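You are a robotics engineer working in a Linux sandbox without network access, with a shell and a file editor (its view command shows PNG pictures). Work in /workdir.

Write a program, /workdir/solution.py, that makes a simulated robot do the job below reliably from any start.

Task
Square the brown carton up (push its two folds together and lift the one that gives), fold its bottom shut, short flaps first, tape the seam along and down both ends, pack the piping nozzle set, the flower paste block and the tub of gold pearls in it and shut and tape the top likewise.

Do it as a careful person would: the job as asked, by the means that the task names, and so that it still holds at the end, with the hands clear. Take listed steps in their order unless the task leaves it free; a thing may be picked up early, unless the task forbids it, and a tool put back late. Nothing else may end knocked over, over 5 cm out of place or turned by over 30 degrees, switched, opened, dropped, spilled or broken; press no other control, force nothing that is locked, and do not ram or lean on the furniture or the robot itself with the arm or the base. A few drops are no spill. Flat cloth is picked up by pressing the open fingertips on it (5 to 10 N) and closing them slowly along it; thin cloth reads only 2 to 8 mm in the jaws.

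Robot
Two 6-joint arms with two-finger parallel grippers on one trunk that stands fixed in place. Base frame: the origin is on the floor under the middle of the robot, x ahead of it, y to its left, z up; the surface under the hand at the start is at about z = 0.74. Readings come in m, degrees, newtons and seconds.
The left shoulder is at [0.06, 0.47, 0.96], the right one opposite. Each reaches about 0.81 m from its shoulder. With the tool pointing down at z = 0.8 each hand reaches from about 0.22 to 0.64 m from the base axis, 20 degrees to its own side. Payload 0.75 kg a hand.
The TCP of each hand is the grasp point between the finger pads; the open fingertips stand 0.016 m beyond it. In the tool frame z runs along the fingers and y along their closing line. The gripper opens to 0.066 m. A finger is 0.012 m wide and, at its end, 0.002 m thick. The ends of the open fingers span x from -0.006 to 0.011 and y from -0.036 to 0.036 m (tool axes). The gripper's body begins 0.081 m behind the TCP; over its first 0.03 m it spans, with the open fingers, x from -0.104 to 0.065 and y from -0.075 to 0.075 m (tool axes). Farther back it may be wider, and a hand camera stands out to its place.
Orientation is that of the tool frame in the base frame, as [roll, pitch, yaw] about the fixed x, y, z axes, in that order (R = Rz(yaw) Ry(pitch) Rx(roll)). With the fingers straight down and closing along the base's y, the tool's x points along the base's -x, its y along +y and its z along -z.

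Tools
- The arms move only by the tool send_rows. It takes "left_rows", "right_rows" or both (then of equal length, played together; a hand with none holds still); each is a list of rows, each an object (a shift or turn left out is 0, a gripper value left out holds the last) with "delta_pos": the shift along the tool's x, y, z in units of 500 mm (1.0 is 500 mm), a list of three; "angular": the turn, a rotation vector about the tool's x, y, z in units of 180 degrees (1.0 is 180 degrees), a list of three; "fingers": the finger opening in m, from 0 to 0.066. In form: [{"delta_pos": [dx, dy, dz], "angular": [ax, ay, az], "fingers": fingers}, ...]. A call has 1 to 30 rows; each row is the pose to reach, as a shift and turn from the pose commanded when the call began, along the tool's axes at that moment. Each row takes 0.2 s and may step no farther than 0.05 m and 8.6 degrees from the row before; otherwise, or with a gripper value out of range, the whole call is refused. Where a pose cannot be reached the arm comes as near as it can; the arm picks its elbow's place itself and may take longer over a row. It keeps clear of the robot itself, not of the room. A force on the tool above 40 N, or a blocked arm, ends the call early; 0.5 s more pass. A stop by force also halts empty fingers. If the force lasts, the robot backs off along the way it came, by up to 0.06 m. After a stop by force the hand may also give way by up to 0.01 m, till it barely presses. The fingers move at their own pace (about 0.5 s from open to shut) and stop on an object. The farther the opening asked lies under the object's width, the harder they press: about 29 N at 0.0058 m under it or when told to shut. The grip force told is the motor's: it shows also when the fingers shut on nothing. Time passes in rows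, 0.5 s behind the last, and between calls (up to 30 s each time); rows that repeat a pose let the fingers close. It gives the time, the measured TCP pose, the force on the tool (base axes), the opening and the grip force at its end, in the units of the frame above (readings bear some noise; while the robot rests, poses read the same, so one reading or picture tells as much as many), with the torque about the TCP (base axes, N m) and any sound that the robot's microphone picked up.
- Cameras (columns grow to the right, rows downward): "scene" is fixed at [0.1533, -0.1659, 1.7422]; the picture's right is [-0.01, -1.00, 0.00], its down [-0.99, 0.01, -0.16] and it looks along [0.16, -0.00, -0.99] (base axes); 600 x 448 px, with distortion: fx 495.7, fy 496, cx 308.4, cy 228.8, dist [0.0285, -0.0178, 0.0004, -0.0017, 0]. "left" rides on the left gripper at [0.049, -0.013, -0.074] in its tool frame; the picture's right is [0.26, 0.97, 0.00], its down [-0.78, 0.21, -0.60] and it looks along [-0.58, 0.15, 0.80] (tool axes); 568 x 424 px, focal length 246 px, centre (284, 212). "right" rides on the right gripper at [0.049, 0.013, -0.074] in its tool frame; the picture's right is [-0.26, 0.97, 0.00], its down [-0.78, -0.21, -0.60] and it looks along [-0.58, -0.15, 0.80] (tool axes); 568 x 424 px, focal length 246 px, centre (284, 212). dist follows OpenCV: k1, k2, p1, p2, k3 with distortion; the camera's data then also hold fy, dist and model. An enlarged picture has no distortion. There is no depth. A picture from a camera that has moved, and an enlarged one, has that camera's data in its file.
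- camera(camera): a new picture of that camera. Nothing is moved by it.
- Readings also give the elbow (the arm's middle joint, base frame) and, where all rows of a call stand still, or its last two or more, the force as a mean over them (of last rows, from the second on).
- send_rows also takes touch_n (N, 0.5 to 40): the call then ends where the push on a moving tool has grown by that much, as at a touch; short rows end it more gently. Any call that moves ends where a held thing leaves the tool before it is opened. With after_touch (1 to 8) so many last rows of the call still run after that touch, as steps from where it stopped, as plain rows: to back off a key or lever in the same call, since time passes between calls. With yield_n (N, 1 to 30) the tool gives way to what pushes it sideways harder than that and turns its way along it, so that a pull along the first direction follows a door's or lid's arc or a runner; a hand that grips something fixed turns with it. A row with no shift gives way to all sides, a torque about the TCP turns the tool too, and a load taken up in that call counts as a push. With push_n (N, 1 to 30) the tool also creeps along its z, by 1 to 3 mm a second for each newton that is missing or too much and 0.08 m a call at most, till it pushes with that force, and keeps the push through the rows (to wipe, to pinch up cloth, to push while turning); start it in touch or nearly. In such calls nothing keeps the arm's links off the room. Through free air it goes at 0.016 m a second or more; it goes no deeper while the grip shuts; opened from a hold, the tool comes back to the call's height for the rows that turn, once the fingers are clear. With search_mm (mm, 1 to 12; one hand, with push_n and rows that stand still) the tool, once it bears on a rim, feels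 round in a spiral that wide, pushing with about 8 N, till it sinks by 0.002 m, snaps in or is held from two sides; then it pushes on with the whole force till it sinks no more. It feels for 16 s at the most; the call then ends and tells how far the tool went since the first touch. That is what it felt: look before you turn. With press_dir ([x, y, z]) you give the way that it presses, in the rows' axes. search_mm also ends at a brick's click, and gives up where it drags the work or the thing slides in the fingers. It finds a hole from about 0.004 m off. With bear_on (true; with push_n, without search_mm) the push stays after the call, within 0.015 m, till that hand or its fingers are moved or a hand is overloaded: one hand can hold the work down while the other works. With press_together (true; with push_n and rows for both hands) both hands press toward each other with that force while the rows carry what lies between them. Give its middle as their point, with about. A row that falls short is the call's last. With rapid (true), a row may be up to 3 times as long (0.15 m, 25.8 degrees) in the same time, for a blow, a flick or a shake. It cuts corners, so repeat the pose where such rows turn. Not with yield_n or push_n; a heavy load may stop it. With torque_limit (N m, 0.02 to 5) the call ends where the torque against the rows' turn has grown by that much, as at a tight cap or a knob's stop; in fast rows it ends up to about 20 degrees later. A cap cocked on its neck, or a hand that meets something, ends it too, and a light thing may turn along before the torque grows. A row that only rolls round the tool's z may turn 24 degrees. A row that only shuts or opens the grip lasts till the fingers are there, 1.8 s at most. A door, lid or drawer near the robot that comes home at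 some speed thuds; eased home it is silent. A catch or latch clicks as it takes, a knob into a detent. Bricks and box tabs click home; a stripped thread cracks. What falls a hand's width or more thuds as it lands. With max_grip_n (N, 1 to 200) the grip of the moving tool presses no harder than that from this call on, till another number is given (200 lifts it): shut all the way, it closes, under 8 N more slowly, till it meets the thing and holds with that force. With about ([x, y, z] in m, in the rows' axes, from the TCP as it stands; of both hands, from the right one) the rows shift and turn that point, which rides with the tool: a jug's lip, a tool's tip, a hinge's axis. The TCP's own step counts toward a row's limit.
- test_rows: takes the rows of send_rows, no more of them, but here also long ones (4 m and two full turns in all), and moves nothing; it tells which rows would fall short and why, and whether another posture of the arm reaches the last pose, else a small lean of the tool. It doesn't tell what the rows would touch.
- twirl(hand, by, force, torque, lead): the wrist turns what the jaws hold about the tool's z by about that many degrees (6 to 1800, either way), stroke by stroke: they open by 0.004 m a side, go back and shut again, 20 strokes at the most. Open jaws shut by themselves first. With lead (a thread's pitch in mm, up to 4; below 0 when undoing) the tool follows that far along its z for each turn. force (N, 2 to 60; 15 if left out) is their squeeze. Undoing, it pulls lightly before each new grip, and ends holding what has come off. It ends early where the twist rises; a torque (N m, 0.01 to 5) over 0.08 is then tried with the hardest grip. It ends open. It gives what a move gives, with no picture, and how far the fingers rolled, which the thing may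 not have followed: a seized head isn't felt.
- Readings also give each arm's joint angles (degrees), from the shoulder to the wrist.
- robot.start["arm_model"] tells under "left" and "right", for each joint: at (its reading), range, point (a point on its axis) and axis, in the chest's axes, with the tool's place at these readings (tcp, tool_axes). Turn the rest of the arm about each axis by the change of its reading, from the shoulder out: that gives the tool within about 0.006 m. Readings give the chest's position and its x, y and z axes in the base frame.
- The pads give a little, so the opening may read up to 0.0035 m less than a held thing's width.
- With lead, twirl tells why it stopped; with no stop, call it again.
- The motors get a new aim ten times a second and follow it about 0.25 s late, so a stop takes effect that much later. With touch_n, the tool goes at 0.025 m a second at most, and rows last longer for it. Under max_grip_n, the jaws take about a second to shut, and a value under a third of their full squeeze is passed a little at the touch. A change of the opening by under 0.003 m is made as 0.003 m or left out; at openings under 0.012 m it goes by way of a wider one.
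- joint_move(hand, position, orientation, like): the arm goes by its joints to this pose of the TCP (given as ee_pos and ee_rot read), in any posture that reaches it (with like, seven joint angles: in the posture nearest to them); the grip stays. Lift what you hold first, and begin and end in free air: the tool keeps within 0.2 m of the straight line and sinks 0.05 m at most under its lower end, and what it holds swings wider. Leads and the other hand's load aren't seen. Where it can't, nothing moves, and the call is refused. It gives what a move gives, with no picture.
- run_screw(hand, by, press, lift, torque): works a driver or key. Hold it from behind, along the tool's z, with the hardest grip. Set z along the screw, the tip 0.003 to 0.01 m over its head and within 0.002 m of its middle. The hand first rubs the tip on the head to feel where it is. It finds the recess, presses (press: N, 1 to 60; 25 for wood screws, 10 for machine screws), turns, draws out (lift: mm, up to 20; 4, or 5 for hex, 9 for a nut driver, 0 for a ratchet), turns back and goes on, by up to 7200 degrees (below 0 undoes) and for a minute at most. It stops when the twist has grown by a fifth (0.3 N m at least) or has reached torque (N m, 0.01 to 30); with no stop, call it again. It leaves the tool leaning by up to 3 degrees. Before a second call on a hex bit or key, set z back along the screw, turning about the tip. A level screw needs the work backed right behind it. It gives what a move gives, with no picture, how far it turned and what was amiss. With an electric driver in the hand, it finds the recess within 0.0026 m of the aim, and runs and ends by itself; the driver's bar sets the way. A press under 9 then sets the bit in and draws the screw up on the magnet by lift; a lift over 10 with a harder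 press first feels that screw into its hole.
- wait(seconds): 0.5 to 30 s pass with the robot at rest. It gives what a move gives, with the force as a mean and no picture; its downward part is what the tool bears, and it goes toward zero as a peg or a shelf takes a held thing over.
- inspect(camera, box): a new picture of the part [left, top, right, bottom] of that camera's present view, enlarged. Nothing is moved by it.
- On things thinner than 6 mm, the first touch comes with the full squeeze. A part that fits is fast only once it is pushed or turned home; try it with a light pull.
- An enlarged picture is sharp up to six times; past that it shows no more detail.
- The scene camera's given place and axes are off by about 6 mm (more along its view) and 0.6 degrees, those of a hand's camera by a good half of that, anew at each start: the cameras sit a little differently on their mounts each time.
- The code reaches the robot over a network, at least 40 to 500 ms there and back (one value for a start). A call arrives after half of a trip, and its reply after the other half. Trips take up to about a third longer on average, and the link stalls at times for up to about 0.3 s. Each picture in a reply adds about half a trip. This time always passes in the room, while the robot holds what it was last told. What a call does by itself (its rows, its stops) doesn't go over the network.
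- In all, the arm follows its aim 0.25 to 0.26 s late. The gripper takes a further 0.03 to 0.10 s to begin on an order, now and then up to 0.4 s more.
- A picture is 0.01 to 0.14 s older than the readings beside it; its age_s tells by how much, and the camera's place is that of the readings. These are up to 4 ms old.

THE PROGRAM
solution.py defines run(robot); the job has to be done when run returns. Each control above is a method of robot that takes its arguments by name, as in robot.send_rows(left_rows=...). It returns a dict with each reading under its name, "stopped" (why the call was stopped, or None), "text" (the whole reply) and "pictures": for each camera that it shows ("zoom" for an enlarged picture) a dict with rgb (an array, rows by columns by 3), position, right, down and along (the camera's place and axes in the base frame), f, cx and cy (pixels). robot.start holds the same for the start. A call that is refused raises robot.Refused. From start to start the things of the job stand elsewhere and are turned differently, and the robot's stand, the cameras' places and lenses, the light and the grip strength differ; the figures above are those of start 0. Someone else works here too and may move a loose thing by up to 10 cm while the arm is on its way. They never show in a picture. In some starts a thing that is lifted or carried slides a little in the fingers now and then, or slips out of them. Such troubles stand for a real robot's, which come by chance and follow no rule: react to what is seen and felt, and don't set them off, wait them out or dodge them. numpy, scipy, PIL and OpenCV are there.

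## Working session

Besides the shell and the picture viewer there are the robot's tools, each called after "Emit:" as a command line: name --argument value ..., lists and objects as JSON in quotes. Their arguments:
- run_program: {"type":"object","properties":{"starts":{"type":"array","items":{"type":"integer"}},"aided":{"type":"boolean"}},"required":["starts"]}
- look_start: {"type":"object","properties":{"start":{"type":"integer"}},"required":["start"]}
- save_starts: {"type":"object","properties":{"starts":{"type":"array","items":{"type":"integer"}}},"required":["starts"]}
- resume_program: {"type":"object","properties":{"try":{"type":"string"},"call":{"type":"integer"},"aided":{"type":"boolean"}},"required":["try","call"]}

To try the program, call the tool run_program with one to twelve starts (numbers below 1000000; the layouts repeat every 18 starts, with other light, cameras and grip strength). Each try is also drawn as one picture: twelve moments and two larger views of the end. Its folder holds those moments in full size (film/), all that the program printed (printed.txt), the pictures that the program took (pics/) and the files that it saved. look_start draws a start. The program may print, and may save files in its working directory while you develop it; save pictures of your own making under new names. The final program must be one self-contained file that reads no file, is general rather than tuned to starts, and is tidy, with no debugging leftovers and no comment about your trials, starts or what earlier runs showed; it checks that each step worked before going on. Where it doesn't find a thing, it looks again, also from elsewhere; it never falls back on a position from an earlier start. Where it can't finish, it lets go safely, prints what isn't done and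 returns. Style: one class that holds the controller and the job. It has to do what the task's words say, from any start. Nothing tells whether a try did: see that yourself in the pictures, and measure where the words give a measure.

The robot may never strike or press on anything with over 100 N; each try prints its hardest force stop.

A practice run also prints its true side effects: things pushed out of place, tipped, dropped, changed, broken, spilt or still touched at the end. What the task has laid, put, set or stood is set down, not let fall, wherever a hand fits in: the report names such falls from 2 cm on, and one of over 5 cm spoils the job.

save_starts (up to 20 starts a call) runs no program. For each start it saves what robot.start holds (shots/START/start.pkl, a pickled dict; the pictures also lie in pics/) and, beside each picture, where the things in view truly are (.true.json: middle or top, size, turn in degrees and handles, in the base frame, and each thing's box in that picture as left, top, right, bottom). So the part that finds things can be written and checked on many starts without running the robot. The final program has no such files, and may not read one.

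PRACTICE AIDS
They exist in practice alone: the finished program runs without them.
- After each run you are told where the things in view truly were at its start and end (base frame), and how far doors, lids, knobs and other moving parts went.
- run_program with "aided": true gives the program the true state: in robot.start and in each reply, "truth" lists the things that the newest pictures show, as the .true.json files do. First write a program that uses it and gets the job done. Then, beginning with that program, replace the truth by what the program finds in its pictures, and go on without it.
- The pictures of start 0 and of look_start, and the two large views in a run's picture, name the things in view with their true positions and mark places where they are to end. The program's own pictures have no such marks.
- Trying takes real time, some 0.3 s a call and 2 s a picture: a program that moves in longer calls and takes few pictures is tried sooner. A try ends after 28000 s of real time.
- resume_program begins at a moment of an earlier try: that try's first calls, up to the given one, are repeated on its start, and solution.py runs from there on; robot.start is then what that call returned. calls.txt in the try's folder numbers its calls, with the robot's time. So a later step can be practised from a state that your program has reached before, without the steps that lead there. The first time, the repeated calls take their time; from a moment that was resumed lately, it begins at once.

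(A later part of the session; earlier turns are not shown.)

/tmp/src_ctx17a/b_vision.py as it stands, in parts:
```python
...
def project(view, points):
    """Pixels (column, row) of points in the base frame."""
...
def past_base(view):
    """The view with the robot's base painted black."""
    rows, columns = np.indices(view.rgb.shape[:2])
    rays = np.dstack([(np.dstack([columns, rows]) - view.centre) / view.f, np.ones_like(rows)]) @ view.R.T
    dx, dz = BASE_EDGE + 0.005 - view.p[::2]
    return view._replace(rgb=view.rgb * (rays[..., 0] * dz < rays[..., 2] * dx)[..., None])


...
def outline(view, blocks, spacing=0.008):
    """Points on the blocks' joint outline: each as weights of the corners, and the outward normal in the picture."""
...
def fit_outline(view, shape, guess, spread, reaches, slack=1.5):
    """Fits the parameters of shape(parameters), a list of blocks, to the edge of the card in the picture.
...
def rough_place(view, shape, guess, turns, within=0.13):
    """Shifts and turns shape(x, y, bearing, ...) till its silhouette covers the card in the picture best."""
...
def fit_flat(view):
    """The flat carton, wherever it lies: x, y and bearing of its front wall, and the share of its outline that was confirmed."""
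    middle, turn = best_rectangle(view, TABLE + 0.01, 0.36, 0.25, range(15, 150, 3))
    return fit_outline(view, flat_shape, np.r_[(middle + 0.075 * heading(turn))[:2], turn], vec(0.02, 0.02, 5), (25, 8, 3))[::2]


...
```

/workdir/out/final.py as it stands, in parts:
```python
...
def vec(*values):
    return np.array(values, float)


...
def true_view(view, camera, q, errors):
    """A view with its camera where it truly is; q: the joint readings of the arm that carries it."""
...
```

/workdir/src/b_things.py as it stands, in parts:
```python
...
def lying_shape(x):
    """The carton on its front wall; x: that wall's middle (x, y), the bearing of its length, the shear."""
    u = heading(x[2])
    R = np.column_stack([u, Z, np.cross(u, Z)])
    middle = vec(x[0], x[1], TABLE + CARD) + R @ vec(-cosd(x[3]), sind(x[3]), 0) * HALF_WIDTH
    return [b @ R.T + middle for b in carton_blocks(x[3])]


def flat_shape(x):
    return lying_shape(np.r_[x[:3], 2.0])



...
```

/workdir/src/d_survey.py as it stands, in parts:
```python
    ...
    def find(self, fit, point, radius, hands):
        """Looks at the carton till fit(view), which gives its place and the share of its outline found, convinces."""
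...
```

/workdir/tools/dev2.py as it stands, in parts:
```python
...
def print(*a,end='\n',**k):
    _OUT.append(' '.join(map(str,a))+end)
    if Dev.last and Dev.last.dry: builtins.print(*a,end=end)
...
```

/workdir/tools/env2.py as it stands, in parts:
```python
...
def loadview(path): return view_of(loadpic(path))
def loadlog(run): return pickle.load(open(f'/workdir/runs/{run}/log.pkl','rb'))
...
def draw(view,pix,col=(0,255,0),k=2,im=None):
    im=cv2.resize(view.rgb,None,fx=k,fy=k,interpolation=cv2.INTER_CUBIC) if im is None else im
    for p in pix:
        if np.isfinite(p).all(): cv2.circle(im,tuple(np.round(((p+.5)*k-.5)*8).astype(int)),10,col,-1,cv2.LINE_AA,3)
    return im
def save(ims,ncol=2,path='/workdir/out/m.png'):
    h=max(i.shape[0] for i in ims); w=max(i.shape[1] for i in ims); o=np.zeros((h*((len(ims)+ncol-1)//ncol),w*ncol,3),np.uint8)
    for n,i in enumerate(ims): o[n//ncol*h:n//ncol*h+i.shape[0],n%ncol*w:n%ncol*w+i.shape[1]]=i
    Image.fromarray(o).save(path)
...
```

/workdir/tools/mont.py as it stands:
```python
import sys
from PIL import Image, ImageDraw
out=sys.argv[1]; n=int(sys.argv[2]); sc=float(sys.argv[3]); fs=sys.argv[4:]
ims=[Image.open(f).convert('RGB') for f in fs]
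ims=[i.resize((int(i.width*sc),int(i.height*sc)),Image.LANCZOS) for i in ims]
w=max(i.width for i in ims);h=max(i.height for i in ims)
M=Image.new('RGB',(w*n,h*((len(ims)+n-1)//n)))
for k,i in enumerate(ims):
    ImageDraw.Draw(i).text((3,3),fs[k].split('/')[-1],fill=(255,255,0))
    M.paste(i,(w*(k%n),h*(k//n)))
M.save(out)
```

View /workdir/out/m.png

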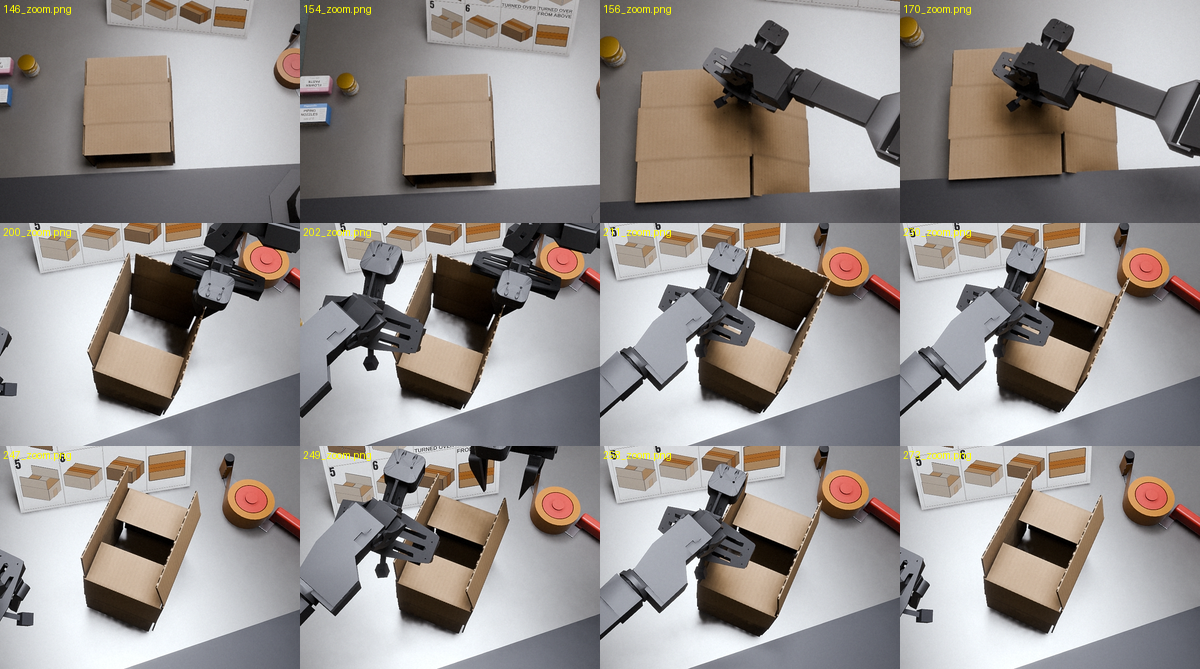

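```bash
cd /workdir; cat > /tmp/a1.py <<'E'
exec(open('/workdir/tools/env2.py').read())
ims=[]
for f in ('146','154'):
    v=past_base(loadview(f'/workdir/runs/076_start218/pics/{f}_zoom.png')); g=vec(0.325,-0.04,90,2); print(v.p)
    for sh in (10,45,87):
        r=rough_place(v,lying_shape,np.r_[g[:3],sh],range(-24,25,6))
        x,m,q=fit_outline(v,lying_shape,r,vec(.02,.02,5,20),(20,8,3),2.5); print(f,sh,r,x,round(q,2))
        if sh==87:
            w,n=outline(v,lying_shape(x)); im=draw(v,project(v,w@np.vstack(lying_shape(x))),k=1)
    x,q=fit_flat(v); print('flat',x,q); w,n=outline(v,flat_shape(x)); im=draw(v,project(v,w@np.vstack(flat_shape(x))),(255,0,0),k=1,im=im); ims.append(im)
save(ims)
E
python3 /tmp/a1.py; sed -n '/^def rough_place/,/^def fit_tube/p;/^def fit_carton/,$p' src/b_vision.py; head -c 600 runs/076_start214/calls.txt; ls runs/076_start214
```

```text
[-0.0593 -0.1245  2.0079]
146 10 [ 0.3926  0.0719 66.     10.    ] [ 0.3625  0.0488 68.1015 39.1879] 0.21
146 45 [ 0.3618  0.0382 66.     45.    ] [ 0.348   0.0296 85.3365 59.3604] 0.07
146 87 [ 0.3207 -0.014  90.     87.    ] [ 0.32   -0.0281 89.6465 91.2093] 0.97
flat [ 0.4105 -0.0128 -0.8449] 0.6987179487179487
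[-0.0593 -0.1245  2.0079]
154 10 [ 0.3972  0.0702 66.     10.    ] [ 0.3626  0.0439 69.7709 42.0934] 0.16
154 45 [ 0.3612  0.0371 66.     45.    ] [ 0.3635  0.0363 73.4372 53.1397] 0.09
154 87 [ 0.3207 -0.0143 90.     87.    ] [ 0.32   -0.0281 89.6187 91.2296] 0.95
flat [ 0.4104 -0.0126 -0.7601] 0.7070063694267515
def rough_place(view, shape, guess, turns, within=0.13):
    """Shifts and turns shape(x, y, bearing, ...) till its silhouette covers the card in the picture best."""
    small = view._replace(rgb=view.rgb[::4, ::4], f=view.f / 4, centre=view.centre / 4)
    score = cv2.resize(card_score(view), small.rgb.shape[1::-1], interpolation=cv2.INTER_AREA)
    middle = np.vstack(shape(guess)).mean(0)
    gain = (project(small, middle + 0.01 * np.array([X, Y])) - project(small, middle)).T / 0.01
    reach = int(within * np.abs(gain).max())
    padded, results = np.pad(score, reach), []
    for turn in turns:
        x = np.r_[guess[:2], guess[2] + turn, guess[3:]]
        mask = silhouette(small, shape(x))
        response = cv2.matchTemplate(padded, 2.0 * mask.astype(np.float32) - cv2.dilate(mask, np.ones((9, 9), np.uint8)), cv2.TM_CCORR)
        row, column = np.unravel_index(response.argmax(), response.shape)
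        x[:2] += np.linalg.solve(gain, vec(column, row) - reach)
        results.append((response.max(), x))
    return max(results, key=lambda r: r[0])[1]


def fit_flat(view):
    """The flat carton, wherever it lies: x, y and bearing of its front wall, and the share of its outline that was confirmed."""
    middle, turn = best_rectangle(view, TABLE + 0.01, 0.36, 0.25, range(15, 150, 3))
    return fit_outline(view, flat_shape, np.r_[(middle + 0.075 * heading(turn))[:2], turn], vec(0.02, 0.02, 5), (25, 8, 3))[::2]


def fit_tube(view, guess):
def fit_carton(view, guess):
    """The standing carton that fits the picture best, and the share of its outline that was confirmed."""
    def carton(x):
        return Carton(vec(x[0], x[1], guess.centre[2]), heading(x[2]), tuple(x[4:]), x[3])

    def shape(x):
        return carton(x).blocks()

    start = rough_place(view, shape, np.r_[guess.centre[:2], bearing(guess.u), guess.shear, guess.flaps], range(-24, 25, 6))
    x, _, share = fit_outline(view, shape, start, vec(0.02, 0.02, 5, 2, 1, 1, 1, 1), (20, 10, 5, 3), 2.5)
    return carton(x)._replace(flaps=guess.flaps), share


def tape_contrast(view, points, across):
    """For each point on the seam's line, how much redder it is there than on the card to either side."""
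    def redness(offsets):
        return np.median(sample(red, project(view, points[:, None] + np.multiply.outer(offsets, across))), 1)

    _, warm, green = tints(view)
    red = (0.65 * warm - 0.5 * green).astype(np.float32)
    return np.min([redness(np.linspace(-0.012, 0.012, 9)) - redness(side * np.linspace(0.04, 0.06, 7)) for side in (-1, 1)], 0)
1 1.9 s joint_move
2 4.5 s joint_move
3 4.6 s inspect
4 8.1 s send_rows
5 8.1 s camera
6 11.1 s send_rows
7 11.6 s inspect
8 16.6 s send_rows
9 16.6 s camera
10 23.2 s send_rows
11 27.2 s send_rows
12 27.3 s camera
13 30.3 s send_rows
14 30.3 s camera
15 35.3 s send_rows
16 35.4 s camera
17 40.2 s send_rows
18 45.4 s send_rows
19 45.4 s camera
20 52.0 s send_rows
21 56.0 s send_rows
22 56.1 s camera
23 59.1 s send_rows
24 59.1 s camera
25 64.1 s send_rows
26 64.2 s camera
27 68.8 s send_rows
28 68.9 s inspect
29 72.3 s send_rows
30 72.4 s camera
31 75.4 s send_rows
32 79.9 s camera
33 80.2 s ccalls.txt
film
film.png
pics
printed.txt
solution.py
```

View /workdir/out/m.png

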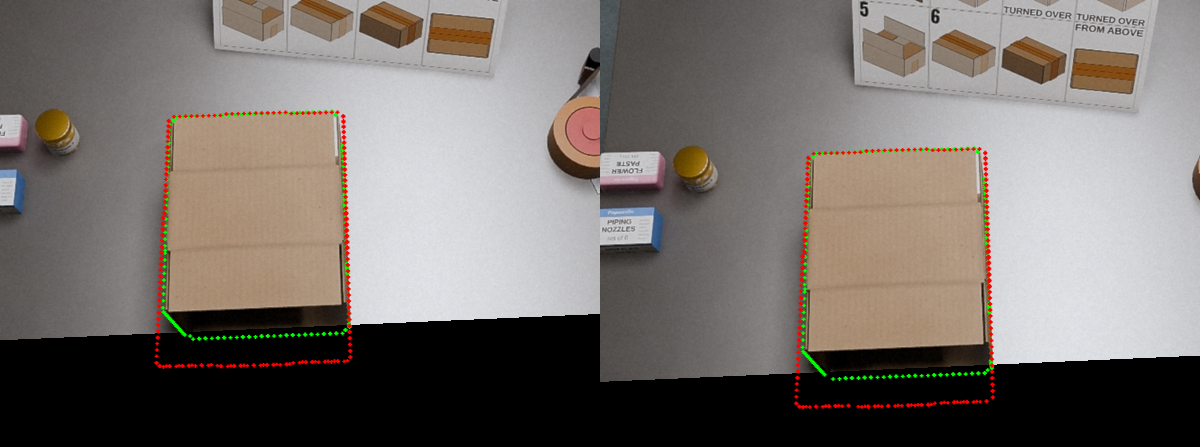

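```bash
cd /workdir; sed -n '/^def true_view/,/^def /p;/^def past_base/,/^def /p' src/*.py | head -50; cat > /tmp/a2.py <<'E'
exec(open('/workdir/tools/env2.py').read())
rng=np.random.default_rng(0)
v0=loadview('/workdir/runs/076_start218/pics/146_zoom.png')
for k in range(10):
    e=rng.normal(0,1,6)*vec(.007,.007,.007,.007,.007,.007)
    v=past_base(true_view(v0,'scene',None,e)); g=vec(0.325,-0.04,90,2)+rng.normal(0,1,4)*vec(.01,.01,2,0)
    r=rough_place(v,lying_shape,np.r_[g[:3],87],range(-24,25,6))
    x,m,q=fit_outline(v,lying_shape,r,vec(.02,.02,5,20),(20,8,3),2.5); x2,q2=fit_flat(v); print(x,round(q,2),x2,round(q2,2))
E
python3 /tmp/a2.py
```

```text
def past_base(view):
    """The view with the robot's base painted black."""
    rows, columns = np.indices(view.rgb.shape[:2])
    rays = np.dstack([(np.dstack([columns, rows]) - view.centre) / view.f, np.ones_like(rows)]) @ view.R.T
    dx, dz = BASE_EDGE + 0.005 - view.p[::2]
    return view._replace(rgb=view.rgb * (rays[..., 0] * dz < rays[..., 2] * dx)[..., None])


CUBE = np.array([[i, j, k] for i in (0, 1) for j in (0, 1) for k in (0, 1)], float)
CUBE_EDGES = [(i, j) for i in range(8) for j in range(i) if np.abs(CUBE[i] - CUBE[j]).sum() == 1]


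def block(corner, a, b, c):
def true_view(view, camera, q, errors):
    """A view with its camera where it truly is; q: the joint readings of the arm that carries it."""
    if camera == "scene":
        return view._replace(p=view.p + errors[:3], R=Rotation.from_rotvec(errors[3:]).as_matrix() @ view.R)
    (p0, R0), (p, R) = forward(camera, q)[:2], forward(camera, q + errors[:6])[:2]
    return view._replace(p=p + R @ (R0.T @ (view.p - p0) + errors[6:9]),
                         R=R @ Rotation.from_rotvec(errors[9:]).as_matrix() @ R0.T @ view.R)


def rough_offsets(shots, flat):
[ 0.3278 -0.0274 89.8222 91.6227] 0.94 [ 0.4189 -0.0111 -0.4466] 0.78
[ 0.3204 -0.0256 89.3395 88.1714] 0.9 [ 0.4119 -0.0173 -1.546 ] 0.52
[ 0.3086 -0.0151 89.7056 90.4702] 0.98 [ 0.3976 -0.0005 -1.0871] 0.59
[ 0.3103 -0.0238 89.9471 90.474 ] 0.99 [ 0.4006 -0.0084 -0.7162] 0.66
[ 0.3134 -0.0116 89.5113 91.7214] 0.95 [ 0.4036  0.0047 -0.5285] 0.85
[ 0.3355 -0.0299 89.9292 91.1841] 0.97 [ 0.4269 -0.0138 -0.5025] 0.77
[ 0.3193 -0.0416 89.5398 92.2667] 0.89 [ 0.4095 -0.0253 -0.5078] 0.86
[ 0.3071 -0.0324 89.1379 91.6466] 0.96 [ 0.3954 -0.018  -1.4303] 0.73
[ 0.3324 -0.0406 90.2369 91.2321] 0.98 [ 0.4232 -0.025  -0.6329] 0.68
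[ 0.3134 -0.0209 90.1087 91.1551] 0.98 [ 0.403  -0.0057 -0.7325] 0.61
```

```bash
cd /workdir; sed -n '/MARK 2 /,/MARK 2shut/p' runs/074_start205/out.txt | cut -c1-330; python3 - <<'E'
import re,glob
for f in sorted(glob.glob('runs/07[234]*/out.txt')):
    s=open(f).read(); a=s.find('MARK 2 '); b=s.find('MARK 2shut')
    if a<0 or b<0: continue
    s=s[a:b]; L=[l for l in s.split('\n') if re.search(r'/r\d+/',l)]
    o=[]
    for l in L[:3]:
        ang=re.findall(r'(-?\d+)/r',l); o.append(ang[-1]+':'+''.join(re.findall(r'([LR]B\d+)',l)))
    print(f[5:-8].replace('start',''),*o,end=' | ')
E
Q=runs/076_start214/pics; python3 tools/mont.py out/m.png 2 1 $Q/230_zoom.png $Q/247_zoom.png
```

```text
MARK 2 140 t333
vh0.84 144 box [352 -77] g48 err [-1  6  0] 1.1 sh87/87 [ 0  0 -5  0] s0.84 BB-6
vh0.86 155 box [355 -75] g51 err [-1  5  0] 1.2 sh86/86 [ 0 22 -5  0] s0.86 BB-6 LB22
vh0.88 162 box [358 -73] g51 err [-1  4  0] 0.5 sh90/86 [ 0 22 -5  0] s0.88 BB-6 LB22
20/r59/d0/l3 33/r58/d-1/l6 44/r57/d-4/l9 57/r55/d-5/l12 69/r54/d-5/l14 82/r52/d-5/l13 97/r52/d-3/l17 110/r54/d2/l15 119/r55/d9/l13 124/r53/d12/l15 131/r50/d13/l17 138/r50/d13/l17 142/r49/d14/l18 143/r45/d14/l21 147/r44/d11/l24 158/r47/d6/l20 vh0.85 185 box [354 -73] g52 err [ 1  2 -1] 1.5 sh91/87 [ 0 94 -5  0] s0.85 BB-6 LB89
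vh0.78 196 box [ 360 -128] g47 err [ 1  7 -1] 1.6 sh87/88 [ 0 94  0  0] s0.78 LB88
-3/r60/d0/l2 5/r60/d-0/l10 11/r58/d-1/l19 24/r59/d-3/l20 40/r60/d-1/l19 54/r60/d-1/l15 69/r58/d-1/l10 87/r57/d-2/l2 98/r55/d-2/l7 110/r50/d-1/l11 129/r50/d-1/l10 144/r47/d1/l10 151/r45/d2/l12 vh0.66 216 box [ 369 -124] g47 err [ 5 12 -5] 1.1 sh90/92 [ 0 94  0 90] s0.66 BB-4 LB88 RB88
-12/r61/d-8/l3 -6/r60/d-14/l4 0/r59/d-16/l5 8/r57/d-18/l5 22/r60/d-11/l4 37/r56/d-7/l6 54/r64/d4/l7 70/r56/d6/l11 70/r53/d-3/l25 69/r55/d-8/l45 shut: the front flap does not go down
vh0.86 236 box [ 383 -129] g52 err [-2  5  0] 1.3 sh92/92 [32 94  0 90] s0.86 FB39 LB88 RB88
vh0.89 243 box [ 382 -130] g53 err [-1  6 -1] 1.4 sh91/91 [32 94  0 90] s0.89 FB38 LB88 RB88
31/r61/d0/l1 46/r56/d0/l5 62/r51/d-2/l8 76/r50/d-4/l12 91/r50/d-5/l10 251 firm sh 92.4 t 90 y -36.0 c [ 349 -198  866] FB90 LB90 RB90 d  Le[ 3 -2 -2] Re[-9  2  0]
-3/r50/d-0/l2 1/r51/d-1/l12 6/r51/d-1/l23 11/r51/d-1/l33 16/r51/d-1/l43 20/r52/d-1/l54 26/r51/d-1/l54 40/r49/d-1/l47 51/r49/d-1/l37 65/r48/d-1/l27 80/r47/d-1/l12 89/r48/d-1/l12 vh0.81 268 box [ 388 -129] g54 err [-2  9  0] -0.4 sh92/92 [90 90 90 90] s0.81 BB90 FB90 FT3 LB90 RB90
MARK 2shut 269 t613
072_101 153:LB86 155:LB86RB92 92:LB90RB92 | 072_17 144:LB83 155:LB83RB93 93:LB90RB93 | 072_200 156:LB93 154:LB88RB91 90:LB90RB91 | 072_201 141:LB82 153:LB82RB89 94:LB90RB90 | 072_25 156:LB86 152:LB86RB91 90:LB90RB91 | 074_108 154:LB82 155:LB82RB92 92:LB90RB92 | 074_138 142:LB79 151:LB79RB92 38: | 074_202 151:LB84 155:LB84RB93 93:LB90RB93 | 074_203 152:LB86 153:LB86RB91 91:LB90RB91 | 074_204 154:LB84 154:LB84RB89 90:LB90RB90 | 074_205 158:LB89 151:LB88RB88 69: | 074_206 159:LB88 155:LB88RB95 93:LB90RB95 | 074_207 135:LB81 154:LB81RB91 93:LB90RB91 | 074_208 157:LB90 153:LB90RB90 90:LB90RB90 | 074_209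 154:LB86 152:LB85RB90 92:LB90RB90 | 074_210 156:LB86 153:LB86RB93 91:LB90RB93 | 074_31 145:LB83 152:LB83RB88 92:LB90RB90 | 
```

View /workdir/out/m.png

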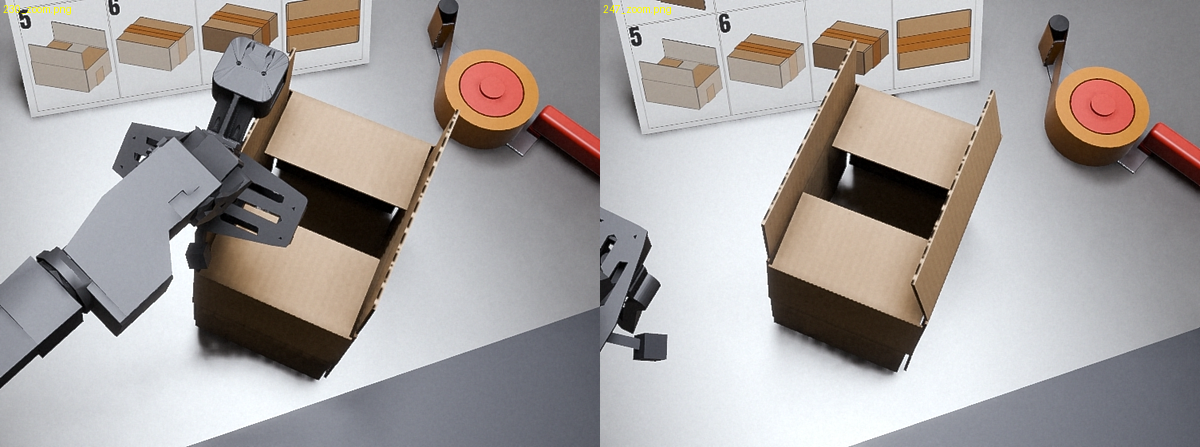

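```bash
cd /workdir; python3 - <<'E'
import re,glob
for r in '074_start138 074_start207 072_start201 072_start17 074_start31 074_start108 074_start202'.split():
    s=open(f'runs/{r}/out.txt').read(); a=s.find('MARK 2 '); b=s.find('MARK 2shut'); s=s[a:b]
    L=[l for l in s.split('\n') if re.search(r'/r\d+/',l)]
    print(r,*re.findall(r'\S+/r\S+',L[0])[6:],re.findall(r'err \[.*?\] \S+ sh\S+',L[0]))
    if '138' in r:
        for l in L[2:]: print('     ',l[:330])
E
python3 - <<'E'
import pickle,numpy as np
exec(open('/workdir/tools/env2.py').read())
for r,a,b in(('074_start138',170,190),('074_start207',160,185)):
    L=loadlog(r)
    print(r,[ (l[0],l[1][:4],*np.round(l[3]['left_contact_force']).astype(int).tolist()) for l in L if a<l[0]<b and l[1] not in('camera','inspect')])
E
```

```text
074_start138 107/r50/d1/l11 119/r48/d2/l13 130/r48/d3/l13 140/r48/d6/l12 141/r45/d9/l16 142/r44/d10/l21 ['err [-6 -2  0] -0.8 sh90/88']
      -4/r59/d-1/l2 2/r58/d-10/l3 8/r58/d-15/l4 16/r58/d-18/l4 24/r57/d-17/l6 32/r56/d-16/l4 35/r56/d-18/l11 38/r55/d-19/l20 shut: the front flap does not go down
      -1/r59/d0/l1 13/r59/d-1/l1 24/r58/d-7/l2 31/r58/d-11/l3 34/r57/d-17/l12 36/r57/d-19/l23 39/r55/d-20/l31 shut: the front flap does not go down
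      -1/r59/d0/l1 13/r60/d-1/l1 27/r59/d-5/l3 33/r59/d-11/l6 36/r58/d-14/l17 39/r56/d-16/l28 45/r53/d-16/l34 shut: the front flap does not go down
      -1/r59/d0/l2 14/r60/d-1/l1 27/r59/d-4/l3 39/r58/d-5/l3 49/r53/d-6/l11 66/r45/d-6/l12 84/r46/d-7/l9 90/r48/d-7/l9 328 firm sh 92.4 t 90 y -44.0 c [ 294 -206  866] BB-3 FB90 LB90 RB92 d  Le[-1 -1 -4] Re[-8  0 -2]
      -1/r50/d0/l2 5/r51/d-0/l9 11/r52/d0/l19 19/r53/d0/l25 28/r53/d-0/l31 43/r54/d-0/l27 59/r53/d-0/l18 78/r51/d-0/l8 94/r52/d-0/l8 vh0.87 342 box [ 337 -145] g46 err [-8  5  0] 0.8 sh93/92 [90 90 90 90] s0.87 BB89 FB88 LB90 RB92
074_start207 105/r51/d1/l16 116/r51/d3/l18 125/r51/d6/l17 132/r51/d9/l16 133/r50/d12/l20 135/r47/d13/l23 ['err [-1  6  0] 0.9 sh89/90']
072_start201 106/r50/d-1/l10 120/r49/d-0/l9 130/r49/d4/l8 135/r48/d8/l11 139/r47/d11/l14 141/r45/d11/l19 141/r44/d11/l25 ['err [ 1  2 -2] 0.6 sh87/89']
072_start17 105/r50/d-0/l15 121/r51/d1/l11 129/r50/d5/l11 134/r49/d8/l14 137/r49/d11/l18 142/r46/d11/l22 143/r45/d10/l27 144/r44/d9/l32 ['err [11  2  0] -0.2 sh93/92']
074_start31 104/r49/d-2/l10 117/r48/d1/l13 135/r54/d1/l4 138/r51/d8/l10 141/r46/d9/l15 142/r45/d9/l21 145/r46/d9/l25 ['err [-1  4 -1] -0.3 sh96/92']
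074_start108 99/r53/d-0/l10 112/r52/d3/l10 122/r52/d6/l10 130/r50/d8/l11 137/r48/d9/l12 149/r49/d10/l9 154/r47/d8/l6 ['err [  6 -17   0] -1.5 sh92/91']
074_start202 106/r51/d-1/l10 121/r50/d-0/l7 129/r50/d7/l7 133/r49/d9/l10 146/r48/d10/l7 150/r43/d8/l9 151/r43/d5/l12 151/r43/d2/l15 ['err [ 3  1 -2] 0.8 sh91/92']
074_start138 [(171, 'send', -1, 2, -2), (172, 'send', -3, 3, -2), (173, 'send', 5, -6, 2), (174, 'send', 4, -5, 3), (176, 'send', 2, -3, 1), (177, 'send', 2, -3, 1), (178, 'send', 2, -2, 0), (179, 'send', 1, -2, 0), (180, 'send', 5, -5, 2), (181, 'send', -2, 5, -5), (183, 'send', 4, -5, 3), (184, 'send', -2, 6, -1), (185, 'send', -3, 8, -2), (186, 'send', -5, 9, 0), (187, 'send', -4, 7, 1), (188, 'send', -5, 6, 2), (189, 'send', -5, 6, 1)]
074_start207 [(161, 'send', 4, -5, 3), (163, 'send', -3, 7, -1), (164, 'send', -3, 7, -1), (165, 'send', -6, 11, 0), (166, 'send', -6, 12, 2), (167, 'send', -7, 12, 5), (168, 'send', -6, 8, 5), (169, 'send', -3, 6, 2), (170, 'send', -6, 4, 4), (171, 'send', -4, 3, 4), (172, 'send', -4, 0, 5), (173, 'send', -2, -4, 5), (174, 'send', 0, -6, 5), (175, 'send', 9, -21, 7), (176, 'wait', 4, -10, 3), (177, 'send', 0, -2, -3), (178, 'send', 3, -5, 2), (180, 'send', -4, 7, -2), (182, 'send', -1, 0, 3), (183, 'send', -1, -1, 5), (184, 'send', -4, 7, -1)]
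```

```bash
cd /workdir; cat src/g_flaps.py; grep -n "def fit_tube" -A60 src/b_vision.py
```

```text
    # ------------------------------------------------------------ the flaps

    def check_pinch(self, hand):
        self.check_grip(hand, 0.0008, 0.012, "the flap")

    def pinch_pose(self, box, pinch, angle, radius=0.056, fingers=None):
        """A hand astride a flap that stands at this angle."""
        out, side = box.hinge(pinch.flap)[1], box.v if pinch.flap == LEFT else box.u
        R = axes((out * sind(angle) - Z * cosd(angle)) * cosd(pinch.lean) - side * sind(pinch.lean), np.sign(pinch.lean) * side)
        return Goal(box.on_flap(pinch.flap, angle, radius, pinch.along + (radius - 0.056) * tand(pinch.lean)), R, fingers)

    def pinch(self, *pinches):
        def hands(radius, fingers):
            return {pinch.hand: self.pinch_pose(self.box, pinch, self.box.flaps[pinch.flap], radius, fingers) for pinch in pinches}

        self.go(**hands(0.135, 0.062), by_joints=True)
        self.confirm_carton()
        self.go(**hands(0.056, None), step=0.02)
        self.move(**hands(0.056, 0.0), rest=3)
        for pinch in pinches:
            self.check_pinch(pinch.hand)

    def let_go(self, *hands):
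        """Opens pinches and draws the hands off the flaps."""
        self.move(**{h: self.want[h]._replace(fingers=0.045) for h in hands}, rest=3)
        self.go(**{h: shifted(self.want[h], -0.075 * self.want[h].R[:, 2]) for h in hands}, step=0.025)

    def view_carton(self, *hands):
        """Takes these hands out of the view, each to its own side of the carton, and finds the carton anew."""
        self.go(**{h: Goal(vec(0.26 if h == "left" else 0.34, self.box.centre[1] + 0.29 * SIDE[h], 1.07), axes(-Z, -X - SIDE[h] * Y))
                   for h in hands}, by_joints=True)
        self.box = self.find_carton(self.box, hands)
        return self.box

    def start_fold(self):
        """Bends the left short flap in by a pinch, which keeps the limp tube from shearing."""
        box = self.view_carton(*HANDS)
        self.pinch(BEND_LEFT)
        self.go(right=[self.pinch_pose(box, BEND_LEFT, angle) for angle in (15, 30, 45, 55)], step=0.012, turn=5, rest=2)
        self.go(right=[self.pinch_pose(box, BEND_LEFT, angle) for angle in (40, 22)], step=0.015)
        self.let_go("right")
        self.box = box.folded(LEFT, 22)

    def press_flap(self, hand, box, flap, end, finger):
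        """Pushes a flap down as fast as it follows, while the other hand keeps the carton in its place.
        finger(angle, off) is the pushing hand's goal. Returns the carton and the angle reached."""
        holder = "left" if hand == "right" else "right"
        (hinge, out), held, angle = box.hinge(flap), self.pose(holder)[0], box.flaps[flap]
        self.go(**{hand: [finger(angle, 0.02), finger(angle, 0.006)]}, step=0.015)
        angles, stance, brace = [], self.want[holder], ZERO
        while True:
            drift, lead = level(self.pose(holder)[0] - held), self.want[hand].p - self.pose(hand)[0]
            arm = self.tip(hand) - hinge - drift
            radius = max(0.01, np.hypot(arm @ out, arm[2]))
            angles.append(90 + wrap(np.degrees(np.arctan2(-arm @ out, arm[2]) + np.arcsin(0.0045 / radius)) - 90))
            self.trace(angles[-1], radius, drift @ out, lead)
            stalled = np.linalg.norm(lead) > 0.02 and angles[-1] < max(angles[:-2], default=-90) + 4
            if angles[-1] > end - 1 or stalled or np.linalg.norm(self.now[hand + "_contact_force"]) > 30 or len(angles) > 20:
                return box._replace(centre=box.centre + drift), angles[-1]
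            aim, pace = min(angles[-1] + 16, end + 3), np.clip(angles[-1] - angles[-2:][0], 0, 16)
            fade = max(0, cosd(angles[-1] + pace) / cosd(angles[-1])) if 25 < angles[-1] < 80 else 1
            lead, brace = lead - (1 - fade) * level(lead), fade * (brace - 0.5 * drift)
            self.go(**{hand: shifted(finger(aim, 0.0045), 0.5 * drift + lead * min(1.0, 0.045 / (np.linalg.norm(lead) + 1e-9))),
                       holder: shifted(stance, brace)}, step=0.012)

    def fold_short(self, flap):
        """While the other hand holds a long flap, pokes a short flap well past shut, so that it stays down."""
        hand, holder = ("left", "right") if flap == LEFT else ("right", "left")
        box = self.view_carton(hand)
        s, out, holding = -SIDE[hand], box.hinge(flap)[1], self.want[holder]

        def poke(angle, off):
            radius, along, tilt, lean = (np.interp(angle, (30, 75, 115, 150), column) for column in (
                (0.06, 0.058, 0.048, 0.043), (0.048, 0.04, 0.025, 0.025), (18, 20, 10, -3), (32, 18, 14, 14)))
            R = axes(-Z - out * tand(tilt) + s * box.v * tand(lean), -s * box.v)
            return tip_goal(box.on_flap(flap, angle, radius, s * along, off), R, 0.0)

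        self.go(**{hand: shifted(poke(box.flaps[flap], 0.03), 0.04 * Z)}, by_joints=True)
        angle = self.press_flap(hand, box, flap, 152, poke)[1]
        self.box = box.folded(flap, max(0.0, 0.62 * angle - 4))
        self.expect(angle > 120, "a short flap does not go in")
        self.call("wait", seconds=15)
        self.go(**{hand: [poke(angle - 30, 0.0045), poke(80, 0.006), shifted(poke(80, 0.006), 0.08 * Z)], holder: holding}, step=0.02)
        self.check_pinch(holder)

    def fold_long(self):
        """The right hand pushes the front flap down and holds it, the left the back flap; it stays astride the seam."""
        def pusher(flap, R, radii, alongs):
            """The finger draws back as the flap goes down, so that the other one passes outside the wall."""
            finger = TIP + 0.0335 * Y * np.sign(R[:, 1] @ box.v)
            return lambda angle, off: tip_goal(
                box.on_flap(flap, angle, np.interp(angle, (35, 60), radii), np.interp(angle, (35, 80), alongs), off), R, OPEN, at=finger)

        box, holding = self.view_carton("right"), self.want["left"]
        if box.centre[2] == ON_BOTTOM:
            # The contents keep the short flaps from being bent well past shut, so a fingertip holds the left one down.
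            astride = tip_goal(box.at(0.065, HALF_WIDTH + CARD - 0.0105, 0.049), leaning(box.u, 33, box.u), 0.025)
            self.grip("left", astride.fingers)
            self.go(left=[shifted(astride, 0.03 * Z), astride], step=0.01)
        front = pusher(FRONT, axes(-Z + box.v * tand(17) + box.u * tand(12), box.u), (0.06, 0.05), (0.025, -0.02))
        self.go(right=shifted(front(box.flaps[FRONT], 0.03), 0.05 * Z), by_joints=True)
        box, angle = self.press_flap("right", box, FRONT, 90, front)
        self.box = box.folded(FRONT, max(0.0, 0.6 * angle - 9))
        self.expect(angle > 80, "the front flap does not go down")
        # A firm press keeps the carton from turning while the back flap is pushed.
        firm = self.want["right"]._replace(p=level(self.want["right"].p) + self.pose("right")[0][2] * Z + 0.008 * box.v, force=-14 * Z)
        self.go(holding._replace(fingers=OPEN), firm, step=0.015, rest=2)
        self.show("firm", 0)
        box, angle = self.press_flap("left", box, BACK, 90, pusher(BACK, axes(-Z - box.u * tand(30), box.u), (0.052, 0.047), (0.05, 0.05)))
        self.box = self.box._replace(centre=box.centre)
        self.expect(angle > 80, "the back flap does not go down")
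        self.go(right=[shifted(Goal(*self.pose("right")), by) for by in (0.05 * Z - 0.01 * box.v, 0.12 * (Z - box.u) - 0.05 * box.v)])
        self.box = box._replace(flaps=(90,) * 4)

    def press_shut(self):
        """Brings the left hand down astride the seam, on long flaps that have been folded before."""
        hold = self.hold_down(self.box, False)
        self.go(left=shifted(hold._replace(force=ZERO), 0.08 * Z), by_joints=True)
        self.go(left=[shifted(hold._replace(force=ZERO), 0.015 * Z), hold], step=0.01, rest=1)
        self.expect(self.pose("left")[0][2] < hold.p[2] + 0.012, "the long flaps do not go down")
        self.box = self.box._replace(flaps=(90,) * 4)

    def shut(self):
        """Folds the upper flaps in, the short ones first; the left hand stays on them."""
        self.view_carton(*HANDS)
        if min(self.box.flaps) > 40:
            return self.press_shut()
        if self.box.flaps[LEFT] < 70:
            if not self.box.near(self.spot("folding"), 0.035, 14):
                self.carry_open(self.spot("folding"), HOLDS, (0,))
                self.view_carton(*HANDS)
            self.pinch(HOLD_FRONT)
            self.fold_short(LEFT)
            self.view_carton("left")
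            self.pinch(HOLD_BACK)
        elif self.box.flaps[FRONT] < 20:
            self.pinch(*HOLDS)
        else:
            self.pinch(HOLD_BACK)
        if self.box.flaps[FRONT] < 20:
            self.carry_pinched(self.spot("closing"), HOLDS, (0,))
            self.let_go("right")
        if self.box.flaps[RIGHT] < 70:
            self.fold_short(RIGHT)
        self.fold_long()
        self.view_carton("right")
        self.go(left=self.hold_down(self.box, False)._replace(p=self.pose("left")[0]), step=0.01)
224:def fit_tube(view, guess):
225-    """Likewise the carton on its front wall, flat or opened, with its shear."""
226-    fits = [fit_outline(view, lying_shape, rough_place(view, lying_shape, np.r_[guess[:3], shear], range(-24, 25, 6)),
227-                        vec(0.02, 0.02, 5, 20), (20, 8, 3), 2.5)[::2] for shear in (10, 45, 87)]
228-    flat, share = fit_flat(view)
229-    return max([fit for fit in fits if fit[0][3] > 15] + [(np.r_[flat, 2], share)], key=lambda fit: fit[1])
230-
231-
232-def fit_carton(view, guess):
233-    """The standing carton that fits the picture best, and the share of its outline that was confirmed."""
234-    def carton(x):
235-        return Carton(vec(x[0], x[1], guess.centre[2]), heading(x[2]), tuple(x[4:]), x[3])
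236-
237-    def shape(x):
238-        return carton(x).blocks()
239-
240-    start = rough_place(view, shape, np.r_[guess.centre[:2], bearing(guess.u), guess.shear, guess.flaps], range(-24, 25, 6))
241-    x, _, share = fit_outline(view, shape, start, vec(0.02, 0.02, 5, 2, 1, 1, 1, 1), (20, 10, 5, 3), 2.5)
242-    return carton(x)._replace(flaps=guess.flaps), share
243-
244-
245-def tape_contrast(view, points, across):
246-    """For each point on the seam's line, how much redder it is there than on the card to either side."""
247-    def redness(offsets):
248-        return np.median(sample(red, project(view, points[:, None] + np.multiply.outer(offsets, across))), 1)
249-
250-    _, warm, green = tints(view)
251-    red = (0.65 * warm - 0.5 * green).astype(np.float32)
252-    return np.min([redness(np.linspace(-0.012, 0.012, 9)) - redness(side * np.linspace(0.04, 0.06, 7)) for side in (-1, 1)], 0)
```

```bash
cd /workdir; grep -n "fit_tube" -B8 -A12 src/f_square.py src/d_survey.py | head -120; grep -n "def seal" -A25 src/h_tape.py; grep -n "def attempt" -A30 src/*.py; cat src/j_job.py; cat runs/076_start214/printed.txt
```

```text
src/d_survey.py-24-        self.note_share(share)
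src/d_survey.py-25-        self.expect(share > 0.35, "the carton is not seen")
src/d_survey.py-26-        return place
src/d_survey.py-27-
src/d_survey.py-28-    def find_flat(self, near):
src/d_survey.py-29-        return self.find(fit_flat, vec(*near[:2], TABLE), 0.38, HANDS)
src/d_survey.py-30-
src/d_survey.py-31-    def find_tube(self, guess):
src/d_survey.py:32:        return self.find(lambda view: fit_tube(view, guess), vec(*guess[:2], TABLE + 0.05) - 0.04 * heading(guess[2]), 0.3, HANDS)
src/d_survey.py-33-
src/d_survey.py-34-    def find_carton(self, guess, hands):
src/d_survey.py-35-        """The standing carton, near where it is expected and with its flaps about as they are believed to be."""
src/d_survey.py-36-        return self.find(lambda view: fit_carton(view, guess), guess.centre, 0.22, hands)
src/d_survey.py-37-
src/d_survey.py-38-    def calibrate(self):
src/d_survey.py-39-        """Learns the offsets of joints and cameras by looking at the flat carton from several sides."""
src/d_survey.py-40-        flat = self.find_flat(TABLE_MIDDLE)
src/d_survey.py-41-        middle = vec(*flat[:2], TABLE + 0.005) - 0.075 * heading(flat[2])
src/d_survey.py-42-        shots = [(self.look("scene", middle, 0.23), "scene", None)] if self.overhead else []
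src/d_survey.py-43-        for h in HANDS:
src/d_survey.py-44-            for angles in SURVEY:
263:    def seal(self):
264-        """Shuts the carton's upper end and tapes it."""
265-        self.attempt(self.shut, tries=4)
266-        self.mark("shut")
267-        self.attempt(self.tape_seam, tries=6, hands=["right"])
src/c_ctrl.py:248:    def attempt(self, step, *arguments, tries=3, hands=HANDS):
src/c_ctrl.py-249-        """Does a step, and begins it anew if it goes wrong."""
src/c_ctrl.py-250-        for left_over in reversed(range(tries)):
src/c_ctrl.py-251-            try:
src/c_ctrl.py-252-                return step(*arguments)
src/c_ctrl.py-253-            except Setback as setback:
src/c_ctrl.py-254-                print(f"{step.__name__}: {setback}")
src/c_ctrl.py-255-                if not left_over:
src/c_ctrl.py-256-                    raise
src/c_ctrl.py-257-                self.back_off(*hands)
src/c_ctrl.py-258-
src/c_ctrl.py-259-    def snap(self, camera):
src/c_ctrl.py-260-        """A new picture, with the camera where the robot believes it to be."""
src/c_ctrl.py-261-        return view_of(self.call("camera", camera=camera)["pictures"][camera])
src/c_ctrl.py-262-
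src/c_ctrl.py-263-    def snap_close(self, point, radius):
src/c_ctrl.py-264-        """An enlarged picture of the scene round a point."""
src/c_ctrl.py-265-        height, width = self.scene.rgb.shape[:2]
src/c_ctrl.py-266-        half = np.minimum(self.scene.f[0] * radius / np.linalg.norm(point - self.scene.p) * vec(4 / 3, 1), vec(width, height) / 2 - 1)
src/c_ctrl.py-267-        middle = np.clip(project(self.scene, point), half, vec(width, height) - 1 - half)
src/c_ctrl.py-268-        box = np.round(np.r_[middle - half, middle + half]).astype(int).tolist()
src/c_ctrl.py-269-        return view_of(self.call("inspect", camera="scene", box=box)["pictures"]["zoom"])
src/c_ctrl.py-270-
src/c_ctrl.py-271-    def look(self, camera="scene", point=None, radius=0.2):
src/c_ctrl.py-272-        """A new picture, with the camera where it truly is."""
src/c_ctrl.py-273-        view = self.snap(camera) if point is None else self.snap_close(point, radius)
src/c_ctrl.py-274-        if camera != "scene":
src/c_ctrl.py-275-            return true_view(view, camera, self.read_joints(camera), self.errors[camera])
src/c_ctrl.py-276-        view = past_base(true_view(view, camera, None, self.errors[camera]))
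src/c_ctrl.py-277-        return blanked(view, [solid for h in HANDS for solid in arm_solids(h, self.joints(h))])

    # ------------------------------------------------------------ the job

    def depth(self):
        """How far ahead the table is free: the x of the leaflet's foot, behind the carton's right end."""
        x, y, turn = self.places[LEAFLET]
        return x + (-0.2 - y) / tand(turn)

    def spot(self, purpose):
        """Where the carton is to stand, so that the hands and the gun have room between the base and the leaflet."""
        upright = self.box is not None and self.box.centre[2] == ON_BOTTOM
        cramped, roomy = SPOTS[purpose, upright]
        x, y, turn = cramped + np.subtract(roomy, cramped) * np.clip((self.depth() - 0.483) / 0.11, 0, 1)
        return Carton(vec(max(x, self.depth() - 0.343), y, ON_BOTTOM if upright else ON_FLAPS), heading(turn))

    def prepare(self):
        """Finds everything, and clears the middle of the table."""
        self.wake()
        self.tube = np.r_[self.attempt(self.calibrate), 2]
        for name in (LEAFLET, GUN, *ITEMS):
            self.attempt(self.seek, name, tries=2)
        self.rest(*HANDS)
        x = max(0.335, self.depth() - 0.315)
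        self.parking = [vec(x + dx, y) for dx, y in ((0.18, 0.345), (0.09, 0.345), (0.17, 0.25), (0.0, 0.345), (0.08, 0.25), (0.26, 0.3))]
        for name in (PASTE, NOZZLES, TUB):
            self.attempt(self.park, name, tries=6, hands=["left"])
        self.rest("left")
        self.attempt(self.ready_gun, hands=["right"])

    def seal_bottom(self):
        self.attempt(self.start_fold)
        self.seal()

    def fill(self):
        self.attempt(self.carry_open, self.spot("packing"), BENDS, (-15, -30, -38, -38, -30))
        self.view_carton(*HANDS)
        for name, side in ((NOZZLES, 1), (PASTE, -1), (TUB, 0)):
            self.attempt(self.pack, name, side, tries=8, hands=["left"])

    def seal_top(self):
        self.attempt(self.carry_open, self.spot("folding"), HOLDS, (-15, 0, 8, 0))
        self.seal()

    def steps(self):
        return [("clear the table", self.prepare),
                ("square the carton up", lambda: self.attempt(self.square_up, tries=5)),
                ("shut and tape its bottom", self.seal_bottom),
                ("turn it over", lambda: self.attempt(self.turn_over)),
                ("pack the three things", self.fill),
                ("shut and tape its top", self.seal_top),
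                ("put the tape gun back", lambda: self.attempt(self.return_gun, hands=["right"]))]

    def take_steps(self, steps):
        """Takes the steps in their order; if one cannot be done, lets go and tells what is left."""
        for done, (_, step) in enumerate(steps):
            try:
                step()
            except Setback as setback:
                print(f"Giving up, as {setback}. Not done: {'; '.join(what for what, _ in steps[done:])}.")
                return self.back_off(*HANDS)

    def run(self):
        *work, tidying = self.steps()
        self.take_steps(work)
        if self.home is not None:
            self.take_steps([tidying])
        self.back_off(*HANDS)
shut: the front flap does not go down
shut: the front flap does not go down
shut: the front flap does not go down
shut: the front flap does not go down
Giving up, as the front flap does not go down. Not done: shut and tape its bottom; turn it over; pack the three things; shut and tape its top.
```

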